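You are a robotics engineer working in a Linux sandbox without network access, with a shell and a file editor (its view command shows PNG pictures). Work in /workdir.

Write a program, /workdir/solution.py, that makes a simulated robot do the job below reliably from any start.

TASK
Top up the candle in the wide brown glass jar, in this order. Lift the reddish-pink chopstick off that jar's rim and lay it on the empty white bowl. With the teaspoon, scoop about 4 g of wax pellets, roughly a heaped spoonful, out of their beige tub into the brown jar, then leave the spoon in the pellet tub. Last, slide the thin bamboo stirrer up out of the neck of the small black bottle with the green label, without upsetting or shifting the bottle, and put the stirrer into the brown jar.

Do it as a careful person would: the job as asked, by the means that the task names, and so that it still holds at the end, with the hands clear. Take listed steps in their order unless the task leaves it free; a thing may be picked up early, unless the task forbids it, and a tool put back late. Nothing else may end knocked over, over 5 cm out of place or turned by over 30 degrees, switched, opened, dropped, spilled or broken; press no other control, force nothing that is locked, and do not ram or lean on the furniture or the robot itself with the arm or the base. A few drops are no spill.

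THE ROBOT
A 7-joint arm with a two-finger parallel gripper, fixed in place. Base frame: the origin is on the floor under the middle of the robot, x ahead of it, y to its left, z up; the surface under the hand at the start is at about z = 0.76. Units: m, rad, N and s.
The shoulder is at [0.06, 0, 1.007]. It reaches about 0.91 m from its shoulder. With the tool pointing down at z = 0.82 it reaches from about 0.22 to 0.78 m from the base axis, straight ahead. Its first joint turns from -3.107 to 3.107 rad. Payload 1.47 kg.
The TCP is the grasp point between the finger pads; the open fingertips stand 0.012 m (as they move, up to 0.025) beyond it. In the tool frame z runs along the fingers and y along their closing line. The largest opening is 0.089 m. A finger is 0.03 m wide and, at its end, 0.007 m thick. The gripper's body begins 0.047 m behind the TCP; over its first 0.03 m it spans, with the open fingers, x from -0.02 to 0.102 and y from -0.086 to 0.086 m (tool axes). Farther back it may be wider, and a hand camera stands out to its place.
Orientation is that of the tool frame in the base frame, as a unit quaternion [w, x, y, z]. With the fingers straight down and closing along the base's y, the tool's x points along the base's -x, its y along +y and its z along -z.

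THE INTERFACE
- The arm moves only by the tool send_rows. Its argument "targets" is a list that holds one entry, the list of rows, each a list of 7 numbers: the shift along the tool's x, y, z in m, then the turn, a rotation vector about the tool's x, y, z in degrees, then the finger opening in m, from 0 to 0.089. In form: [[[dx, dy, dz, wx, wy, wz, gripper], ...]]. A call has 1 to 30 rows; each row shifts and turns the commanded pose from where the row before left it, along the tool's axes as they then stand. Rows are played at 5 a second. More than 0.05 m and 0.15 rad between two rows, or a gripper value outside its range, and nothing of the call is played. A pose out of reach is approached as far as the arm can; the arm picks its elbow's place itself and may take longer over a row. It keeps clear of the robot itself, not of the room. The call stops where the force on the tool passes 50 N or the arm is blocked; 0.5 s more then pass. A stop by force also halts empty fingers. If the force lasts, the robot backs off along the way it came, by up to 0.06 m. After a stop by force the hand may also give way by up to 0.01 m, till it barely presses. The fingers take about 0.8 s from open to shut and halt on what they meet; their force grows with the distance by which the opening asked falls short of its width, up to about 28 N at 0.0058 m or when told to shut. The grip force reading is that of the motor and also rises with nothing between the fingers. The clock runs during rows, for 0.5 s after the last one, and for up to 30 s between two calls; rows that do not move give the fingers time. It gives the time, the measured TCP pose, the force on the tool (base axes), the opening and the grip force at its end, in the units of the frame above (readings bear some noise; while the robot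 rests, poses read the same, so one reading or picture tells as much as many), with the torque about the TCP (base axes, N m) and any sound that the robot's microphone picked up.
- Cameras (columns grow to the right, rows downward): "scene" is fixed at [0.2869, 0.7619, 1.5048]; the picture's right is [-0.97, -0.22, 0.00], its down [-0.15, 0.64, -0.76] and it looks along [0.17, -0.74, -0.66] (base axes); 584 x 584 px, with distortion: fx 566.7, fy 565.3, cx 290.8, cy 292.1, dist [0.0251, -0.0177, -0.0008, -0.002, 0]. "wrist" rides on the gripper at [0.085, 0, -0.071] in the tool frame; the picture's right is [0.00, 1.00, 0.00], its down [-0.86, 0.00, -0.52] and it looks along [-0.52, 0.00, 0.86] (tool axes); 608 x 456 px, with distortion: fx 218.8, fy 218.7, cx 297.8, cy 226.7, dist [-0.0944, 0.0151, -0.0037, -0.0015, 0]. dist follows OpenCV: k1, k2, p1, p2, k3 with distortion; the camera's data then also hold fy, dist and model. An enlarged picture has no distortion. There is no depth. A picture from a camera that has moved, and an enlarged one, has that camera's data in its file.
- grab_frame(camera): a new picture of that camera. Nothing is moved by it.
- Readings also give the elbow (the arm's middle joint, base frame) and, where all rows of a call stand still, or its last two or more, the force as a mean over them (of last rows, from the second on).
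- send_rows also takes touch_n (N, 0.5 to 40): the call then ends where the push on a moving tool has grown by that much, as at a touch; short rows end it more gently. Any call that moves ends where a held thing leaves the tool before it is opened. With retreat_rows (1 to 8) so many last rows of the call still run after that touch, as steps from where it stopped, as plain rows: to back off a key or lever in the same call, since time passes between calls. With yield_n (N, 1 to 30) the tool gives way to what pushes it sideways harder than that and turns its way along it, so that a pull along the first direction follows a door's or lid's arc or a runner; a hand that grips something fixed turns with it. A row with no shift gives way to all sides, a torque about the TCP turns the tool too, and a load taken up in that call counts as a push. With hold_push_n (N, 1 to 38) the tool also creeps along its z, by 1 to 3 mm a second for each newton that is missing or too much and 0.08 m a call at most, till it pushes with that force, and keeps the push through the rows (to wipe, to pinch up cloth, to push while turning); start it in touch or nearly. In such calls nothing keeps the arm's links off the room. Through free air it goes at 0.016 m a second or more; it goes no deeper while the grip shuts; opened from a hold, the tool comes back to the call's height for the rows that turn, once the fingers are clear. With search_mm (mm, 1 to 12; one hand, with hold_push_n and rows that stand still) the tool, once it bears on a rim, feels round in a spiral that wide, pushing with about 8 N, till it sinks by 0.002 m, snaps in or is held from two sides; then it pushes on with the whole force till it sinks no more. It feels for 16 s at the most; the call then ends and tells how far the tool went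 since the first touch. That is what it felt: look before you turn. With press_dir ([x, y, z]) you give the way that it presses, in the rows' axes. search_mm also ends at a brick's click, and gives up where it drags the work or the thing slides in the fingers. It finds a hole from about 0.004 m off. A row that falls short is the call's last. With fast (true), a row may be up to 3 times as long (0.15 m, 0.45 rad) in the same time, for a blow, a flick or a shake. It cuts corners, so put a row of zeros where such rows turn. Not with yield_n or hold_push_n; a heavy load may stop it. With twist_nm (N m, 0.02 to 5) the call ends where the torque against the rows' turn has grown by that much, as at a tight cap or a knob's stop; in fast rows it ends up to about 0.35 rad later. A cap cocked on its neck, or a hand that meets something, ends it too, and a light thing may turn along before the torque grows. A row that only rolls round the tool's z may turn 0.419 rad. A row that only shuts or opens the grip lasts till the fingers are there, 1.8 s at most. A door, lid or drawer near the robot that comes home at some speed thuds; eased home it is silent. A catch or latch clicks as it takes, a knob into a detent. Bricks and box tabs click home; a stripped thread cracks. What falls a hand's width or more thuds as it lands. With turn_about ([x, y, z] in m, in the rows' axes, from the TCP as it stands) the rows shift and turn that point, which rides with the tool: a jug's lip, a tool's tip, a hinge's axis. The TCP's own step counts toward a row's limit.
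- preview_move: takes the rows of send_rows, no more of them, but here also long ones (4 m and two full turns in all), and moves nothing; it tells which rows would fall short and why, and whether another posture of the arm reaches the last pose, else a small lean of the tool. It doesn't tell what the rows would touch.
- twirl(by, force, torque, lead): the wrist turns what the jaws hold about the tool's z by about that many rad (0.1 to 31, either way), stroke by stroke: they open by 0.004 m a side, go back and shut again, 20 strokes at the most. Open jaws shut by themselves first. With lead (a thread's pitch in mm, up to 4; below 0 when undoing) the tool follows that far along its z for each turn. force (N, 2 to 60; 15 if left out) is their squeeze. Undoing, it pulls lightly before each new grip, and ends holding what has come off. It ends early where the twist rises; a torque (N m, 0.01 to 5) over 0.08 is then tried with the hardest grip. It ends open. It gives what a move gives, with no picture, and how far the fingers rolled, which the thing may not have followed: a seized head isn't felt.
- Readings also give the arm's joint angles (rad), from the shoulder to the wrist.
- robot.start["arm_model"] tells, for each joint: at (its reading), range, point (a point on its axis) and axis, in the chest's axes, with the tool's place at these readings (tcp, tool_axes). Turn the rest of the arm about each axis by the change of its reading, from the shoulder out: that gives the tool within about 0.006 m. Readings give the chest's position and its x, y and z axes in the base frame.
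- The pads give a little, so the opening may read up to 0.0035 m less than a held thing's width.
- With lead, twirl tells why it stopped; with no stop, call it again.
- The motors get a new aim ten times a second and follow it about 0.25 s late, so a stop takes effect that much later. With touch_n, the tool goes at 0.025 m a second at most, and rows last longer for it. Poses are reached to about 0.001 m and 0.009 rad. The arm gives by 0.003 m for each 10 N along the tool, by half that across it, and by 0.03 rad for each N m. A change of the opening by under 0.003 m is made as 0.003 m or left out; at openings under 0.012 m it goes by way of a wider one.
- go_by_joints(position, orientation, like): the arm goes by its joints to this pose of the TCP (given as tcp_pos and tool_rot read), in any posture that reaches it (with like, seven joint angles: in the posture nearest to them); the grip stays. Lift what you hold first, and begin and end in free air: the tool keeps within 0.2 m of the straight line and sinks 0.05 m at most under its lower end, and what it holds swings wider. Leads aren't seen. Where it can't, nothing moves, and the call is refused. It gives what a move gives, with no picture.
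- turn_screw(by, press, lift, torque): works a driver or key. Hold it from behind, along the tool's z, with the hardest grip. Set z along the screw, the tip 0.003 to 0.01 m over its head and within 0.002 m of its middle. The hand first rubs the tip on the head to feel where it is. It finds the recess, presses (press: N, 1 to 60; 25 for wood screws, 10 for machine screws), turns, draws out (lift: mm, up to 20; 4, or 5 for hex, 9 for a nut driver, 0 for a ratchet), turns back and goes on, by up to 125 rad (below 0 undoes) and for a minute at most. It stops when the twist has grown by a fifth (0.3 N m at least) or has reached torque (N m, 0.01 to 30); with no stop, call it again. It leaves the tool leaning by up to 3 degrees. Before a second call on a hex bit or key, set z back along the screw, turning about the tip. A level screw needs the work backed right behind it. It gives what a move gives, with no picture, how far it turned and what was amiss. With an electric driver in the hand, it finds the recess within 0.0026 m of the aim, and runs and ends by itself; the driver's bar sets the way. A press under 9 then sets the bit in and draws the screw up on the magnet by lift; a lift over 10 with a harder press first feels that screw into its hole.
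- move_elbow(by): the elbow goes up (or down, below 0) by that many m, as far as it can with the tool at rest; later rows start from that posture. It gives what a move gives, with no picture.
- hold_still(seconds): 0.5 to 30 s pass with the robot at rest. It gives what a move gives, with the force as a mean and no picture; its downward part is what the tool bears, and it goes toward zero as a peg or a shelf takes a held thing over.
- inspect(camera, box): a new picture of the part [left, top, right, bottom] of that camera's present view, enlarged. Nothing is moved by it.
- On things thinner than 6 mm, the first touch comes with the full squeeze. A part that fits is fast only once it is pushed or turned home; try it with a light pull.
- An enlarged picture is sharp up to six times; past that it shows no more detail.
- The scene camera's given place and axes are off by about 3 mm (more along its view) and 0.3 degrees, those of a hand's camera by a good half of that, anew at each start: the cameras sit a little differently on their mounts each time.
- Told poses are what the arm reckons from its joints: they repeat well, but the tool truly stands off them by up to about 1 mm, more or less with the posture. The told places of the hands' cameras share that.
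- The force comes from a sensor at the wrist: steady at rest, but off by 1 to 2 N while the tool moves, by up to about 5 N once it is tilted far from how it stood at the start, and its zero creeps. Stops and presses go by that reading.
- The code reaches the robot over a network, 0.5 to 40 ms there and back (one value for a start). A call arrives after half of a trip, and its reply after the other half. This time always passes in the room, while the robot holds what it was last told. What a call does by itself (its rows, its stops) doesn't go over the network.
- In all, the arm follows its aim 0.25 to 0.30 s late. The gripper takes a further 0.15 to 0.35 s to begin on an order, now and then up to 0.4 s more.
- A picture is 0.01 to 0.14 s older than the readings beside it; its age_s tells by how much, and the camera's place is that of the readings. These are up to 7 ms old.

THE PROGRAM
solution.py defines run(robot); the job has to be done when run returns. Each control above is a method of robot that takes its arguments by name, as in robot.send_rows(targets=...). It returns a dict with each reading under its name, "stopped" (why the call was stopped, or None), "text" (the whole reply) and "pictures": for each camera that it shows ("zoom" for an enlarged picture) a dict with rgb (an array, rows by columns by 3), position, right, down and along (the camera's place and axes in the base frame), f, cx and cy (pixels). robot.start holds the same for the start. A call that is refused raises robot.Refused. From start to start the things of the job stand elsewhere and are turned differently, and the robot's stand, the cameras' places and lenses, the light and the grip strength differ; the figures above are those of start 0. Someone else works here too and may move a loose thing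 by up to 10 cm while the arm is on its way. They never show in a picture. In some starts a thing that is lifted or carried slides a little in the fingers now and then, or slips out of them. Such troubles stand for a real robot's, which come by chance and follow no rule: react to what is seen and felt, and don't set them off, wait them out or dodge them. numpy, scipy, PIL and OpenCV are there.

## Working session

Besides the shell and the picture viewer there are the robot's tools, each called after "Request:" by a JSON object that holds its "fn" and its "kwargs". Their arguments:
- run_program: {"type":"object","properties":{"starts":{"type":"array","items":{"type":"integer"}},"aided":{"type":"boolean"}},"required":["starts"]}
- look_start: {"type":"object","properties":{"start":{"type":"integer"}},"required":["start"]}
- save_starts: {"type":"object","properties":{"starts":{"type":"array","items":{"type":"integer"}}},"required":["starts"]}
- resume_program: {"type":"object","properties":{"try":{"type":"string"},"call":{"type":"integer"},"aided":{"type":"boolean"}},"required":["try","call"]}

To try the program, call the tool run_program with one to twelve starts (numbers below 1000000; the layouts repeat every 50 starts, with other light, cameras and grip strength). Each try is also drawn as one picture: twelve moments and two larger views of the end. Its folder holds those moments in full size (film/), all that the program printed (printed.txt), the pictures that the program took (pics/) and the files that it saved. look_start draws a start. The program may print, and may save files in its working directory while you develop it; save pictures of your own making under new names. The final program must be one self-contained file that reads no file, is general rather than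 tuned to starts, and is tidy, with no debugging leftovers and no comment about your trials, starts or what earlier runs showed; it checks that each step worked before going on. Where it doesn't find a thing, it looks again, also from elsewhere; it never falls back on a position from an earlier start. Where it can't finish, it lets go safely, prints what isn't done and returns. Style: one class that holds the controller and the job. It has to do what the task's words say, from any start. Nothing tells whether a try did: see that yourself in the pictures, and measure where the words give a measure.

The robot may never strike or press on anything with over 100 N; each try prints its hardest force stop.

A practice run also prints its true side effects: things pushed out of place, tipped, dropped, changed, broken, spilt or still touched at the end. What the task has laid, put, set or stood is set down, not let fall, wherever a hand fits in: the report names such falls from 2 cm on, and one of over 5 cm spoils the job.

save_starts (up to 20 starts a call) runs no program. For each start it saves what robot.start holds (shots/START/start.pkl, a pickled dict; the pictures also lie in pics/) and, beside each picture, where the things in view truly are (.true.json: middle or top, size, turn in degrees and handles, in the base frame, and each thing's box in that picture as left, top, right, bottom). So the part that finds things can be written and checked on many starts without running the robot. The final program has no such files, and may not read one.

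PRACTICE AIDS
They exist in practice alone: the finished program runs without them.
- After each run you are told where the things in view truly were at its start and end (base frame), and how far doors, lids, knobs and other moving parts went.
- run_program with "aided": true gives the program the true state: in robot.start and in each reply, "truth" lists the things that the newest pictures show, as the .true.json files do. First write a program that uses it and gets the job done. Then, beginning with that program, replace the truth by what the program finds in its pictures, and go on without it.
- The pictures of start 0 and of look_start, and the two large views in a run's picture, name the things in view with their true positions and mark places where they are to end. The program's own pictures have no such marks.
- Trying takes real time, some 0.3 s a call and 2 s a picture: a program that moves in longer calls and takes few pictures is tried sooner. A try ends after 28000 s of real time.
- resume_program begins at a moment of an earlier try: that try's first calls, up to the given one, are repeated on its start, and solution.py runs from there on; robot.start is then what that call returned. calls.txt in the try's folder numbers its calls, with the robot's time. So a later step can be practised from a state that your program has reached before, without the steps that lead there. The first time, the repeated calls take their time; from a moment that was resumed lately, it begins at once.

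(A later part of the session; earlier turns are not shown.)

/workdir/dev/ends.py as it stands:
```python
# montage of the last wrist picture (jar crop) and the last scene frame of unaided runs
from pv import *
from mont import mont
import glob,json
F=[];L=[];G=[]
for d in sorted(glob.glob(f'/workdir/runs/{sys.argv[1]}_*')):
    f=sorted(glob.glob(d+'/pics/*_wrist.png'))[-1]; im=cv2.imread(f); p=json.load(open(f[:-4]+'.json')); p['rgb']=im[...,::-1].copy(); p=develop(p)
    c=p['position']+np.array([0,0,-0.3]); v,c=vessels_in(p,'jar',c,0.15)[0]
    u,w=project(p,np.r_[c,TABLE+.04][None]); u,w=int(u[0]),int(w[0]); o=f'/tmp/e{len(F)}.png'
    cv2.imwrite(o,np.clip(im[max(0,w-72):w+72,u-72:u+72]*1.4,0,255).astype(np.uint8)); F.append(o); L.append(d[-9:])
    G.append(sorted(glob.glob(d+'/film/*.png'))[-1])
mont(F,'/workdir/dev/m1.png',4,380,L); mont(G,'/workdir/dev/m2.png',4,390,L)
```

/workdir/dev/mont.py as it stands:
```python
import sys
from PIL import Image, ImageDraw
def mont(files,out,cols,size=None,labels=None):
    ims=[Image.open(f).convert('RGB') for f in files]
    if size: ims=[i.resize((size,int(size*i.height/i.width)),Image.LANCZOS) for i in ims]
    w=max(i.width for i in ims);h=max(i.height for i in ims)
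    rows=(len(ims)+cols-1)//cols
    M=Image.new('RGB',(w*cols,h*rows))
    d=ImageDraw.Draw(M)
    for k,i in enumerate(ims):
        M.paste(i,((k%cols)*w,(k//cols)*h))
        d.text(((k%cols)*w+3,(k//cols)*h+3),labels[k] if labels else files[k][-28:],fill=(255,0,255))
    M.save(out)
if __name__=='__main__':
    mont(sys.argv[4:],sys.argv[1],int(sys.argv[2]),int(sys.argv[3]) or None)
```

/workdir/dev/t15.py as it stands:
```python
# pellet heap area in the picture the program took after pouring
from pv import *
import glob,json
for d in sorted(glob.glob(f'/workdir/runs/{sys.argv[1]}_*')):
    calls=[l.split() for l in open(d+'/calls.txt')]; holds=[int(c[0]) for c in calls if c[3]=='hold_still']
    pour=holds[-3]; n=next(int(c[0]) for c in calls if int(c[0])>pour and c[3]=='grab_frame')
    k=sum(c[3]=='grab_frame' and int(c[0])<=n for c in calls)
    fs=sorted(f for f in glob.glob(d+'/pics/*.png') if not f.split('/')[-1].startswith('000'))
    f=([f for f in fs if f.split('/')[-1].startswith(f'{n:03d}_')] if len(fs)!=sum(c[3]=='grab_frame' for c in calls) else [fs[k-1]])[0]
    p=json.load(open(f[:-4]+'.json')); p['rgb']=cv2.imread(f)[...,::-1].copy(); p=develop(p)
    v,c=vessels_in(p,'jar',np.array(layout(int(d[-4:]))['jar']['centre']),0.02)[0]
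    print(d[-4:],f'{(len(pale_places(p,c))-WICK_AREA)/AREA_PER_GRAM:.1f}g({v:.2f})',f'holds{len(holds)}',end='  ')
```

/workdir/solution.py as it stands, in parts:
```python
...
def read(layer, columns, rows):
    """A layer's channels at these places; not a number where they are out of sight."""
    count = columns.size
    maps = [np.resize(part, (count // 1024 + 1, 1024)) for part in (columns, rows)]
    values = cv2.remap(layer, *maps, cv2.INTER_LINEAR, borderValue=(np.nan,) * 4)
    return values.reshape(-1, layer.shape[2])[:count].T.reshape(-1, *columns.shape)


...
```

```bash
cd /workdir; cmp solution.py dev/final_7.py && cmp solution.py runs/049_start9033/solution.py && echo "solution = final_7 = file of run 049"; cd dev; export OMP_NUM_THREADS=1; python3 ends.py 049; python3 t15.py 049
```

```text
solution = final_7 = file of run 049
9002 4.1g(0.75) holds4  9003 3.1g(0.55) holds4  9005 3.3g(0.68) holds4  9010 5.9g(0.63) holds4  9015 3.9g(0.72) holds4  9018 4.9g(0.59) holds4  9026 3.1g(0.61) holds4  9027 4.9g(0.66) holds4  9033 4.7g(0.80) holds4  9035 4.6g(0.72) holds4  9039 3.3g(0.57) holds4  9042 3.8g(0.75) holds4  
```

View /workdir/dev/m1.png

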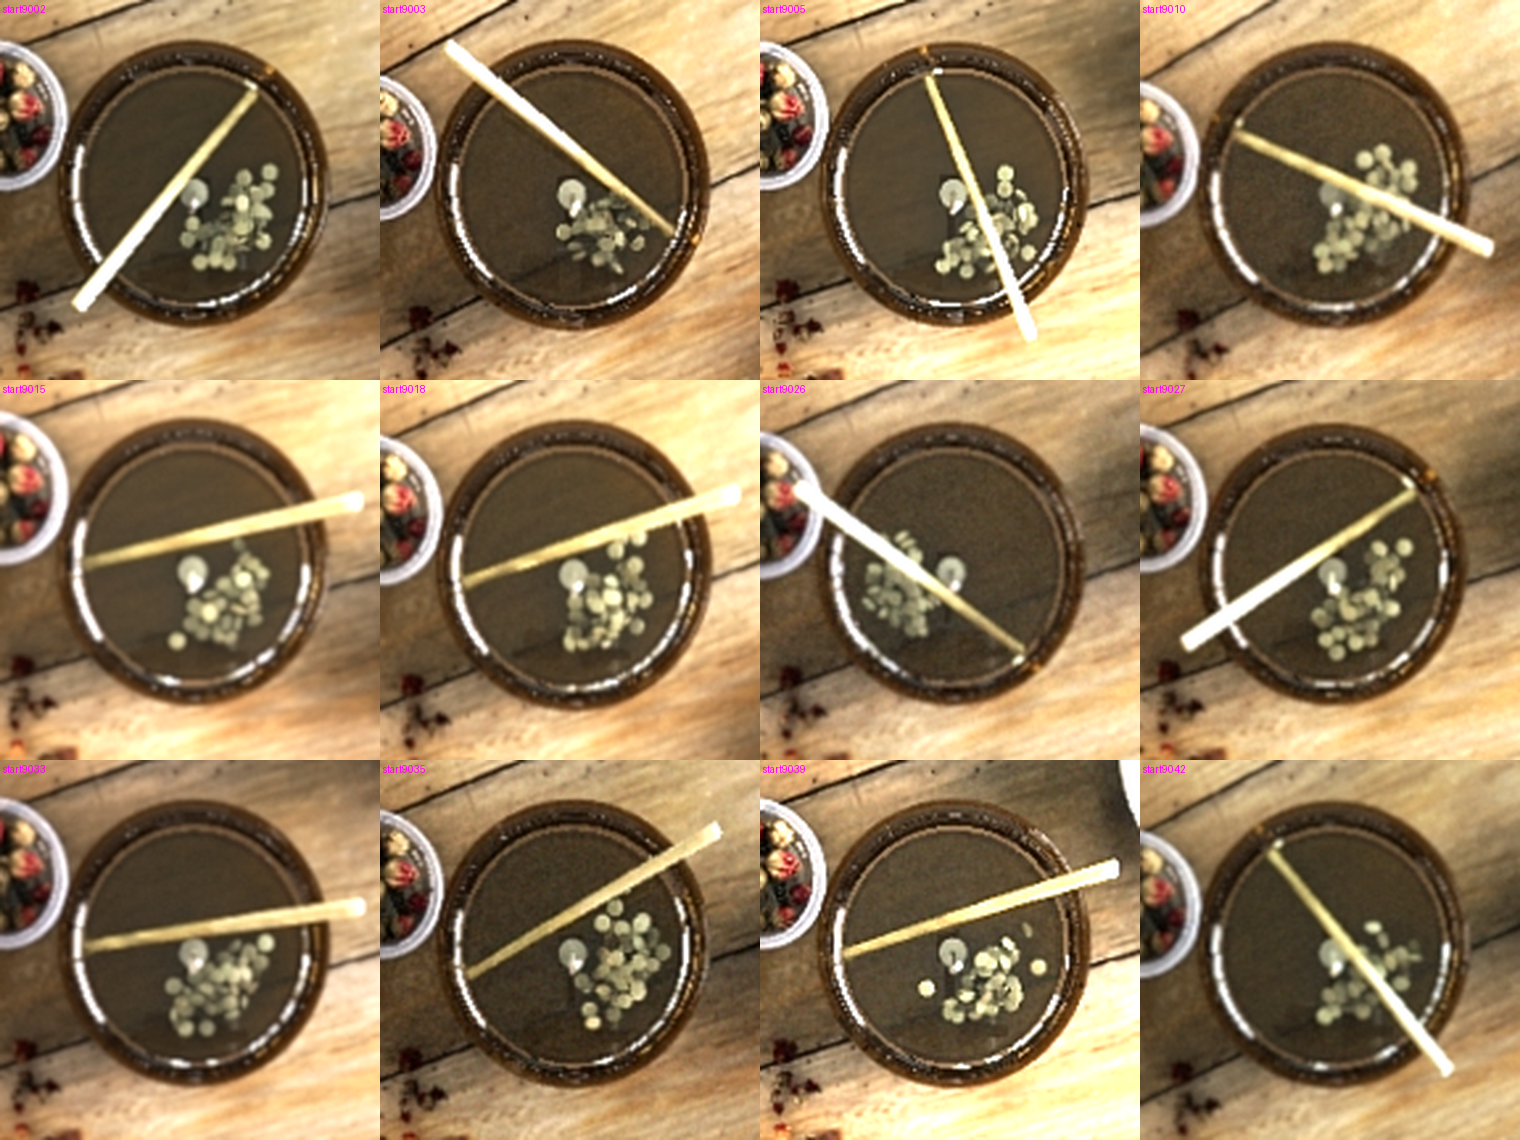

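View /workdir/dev/m2.png

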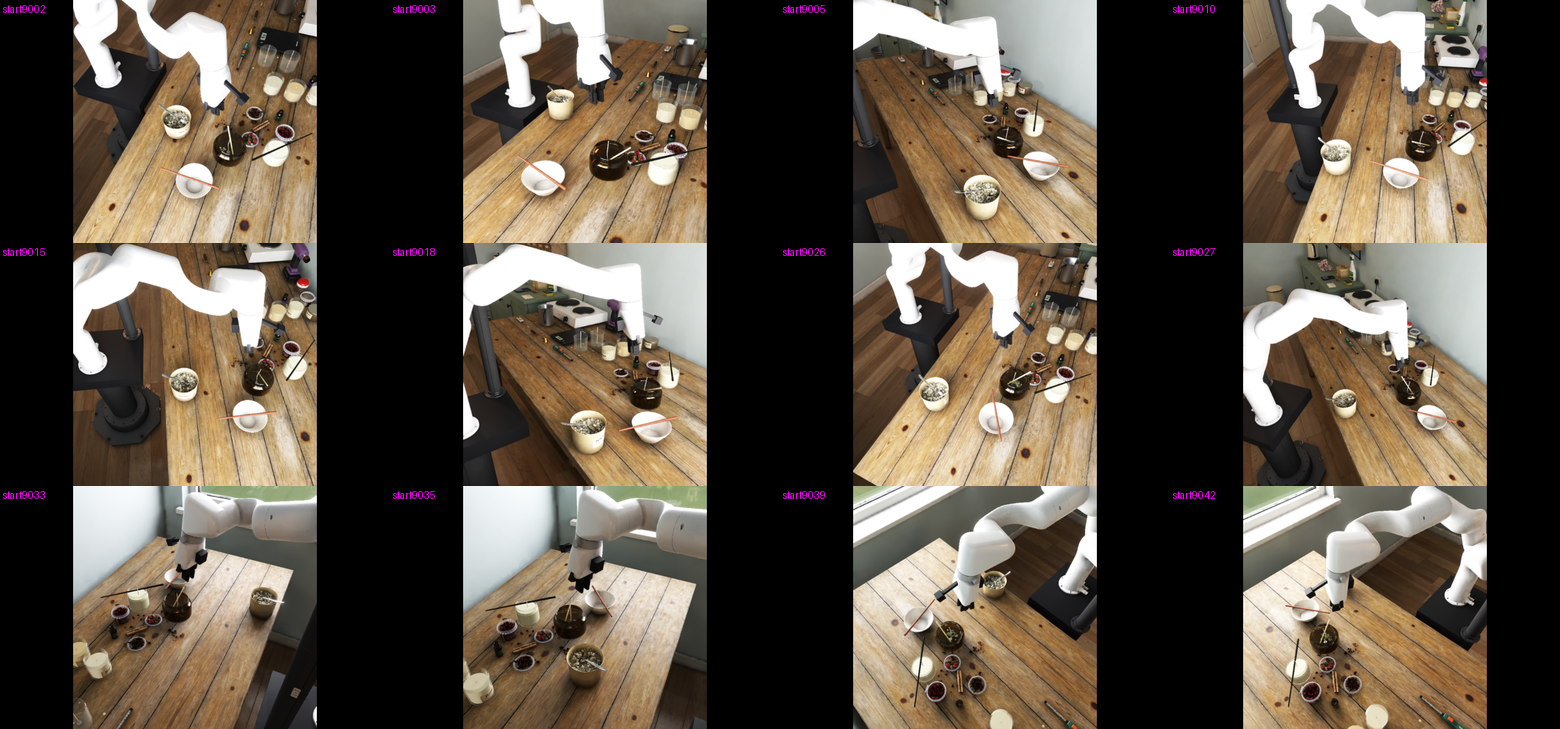

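```bash
cd /workdir && cmp solution.py dev/final_7.py && echo same && python3 -c "import ast;ast.parse(open('solution.py').read());print('parses')" && wc -l solution.py
```

```text
same
parses
1540 solution.py
```

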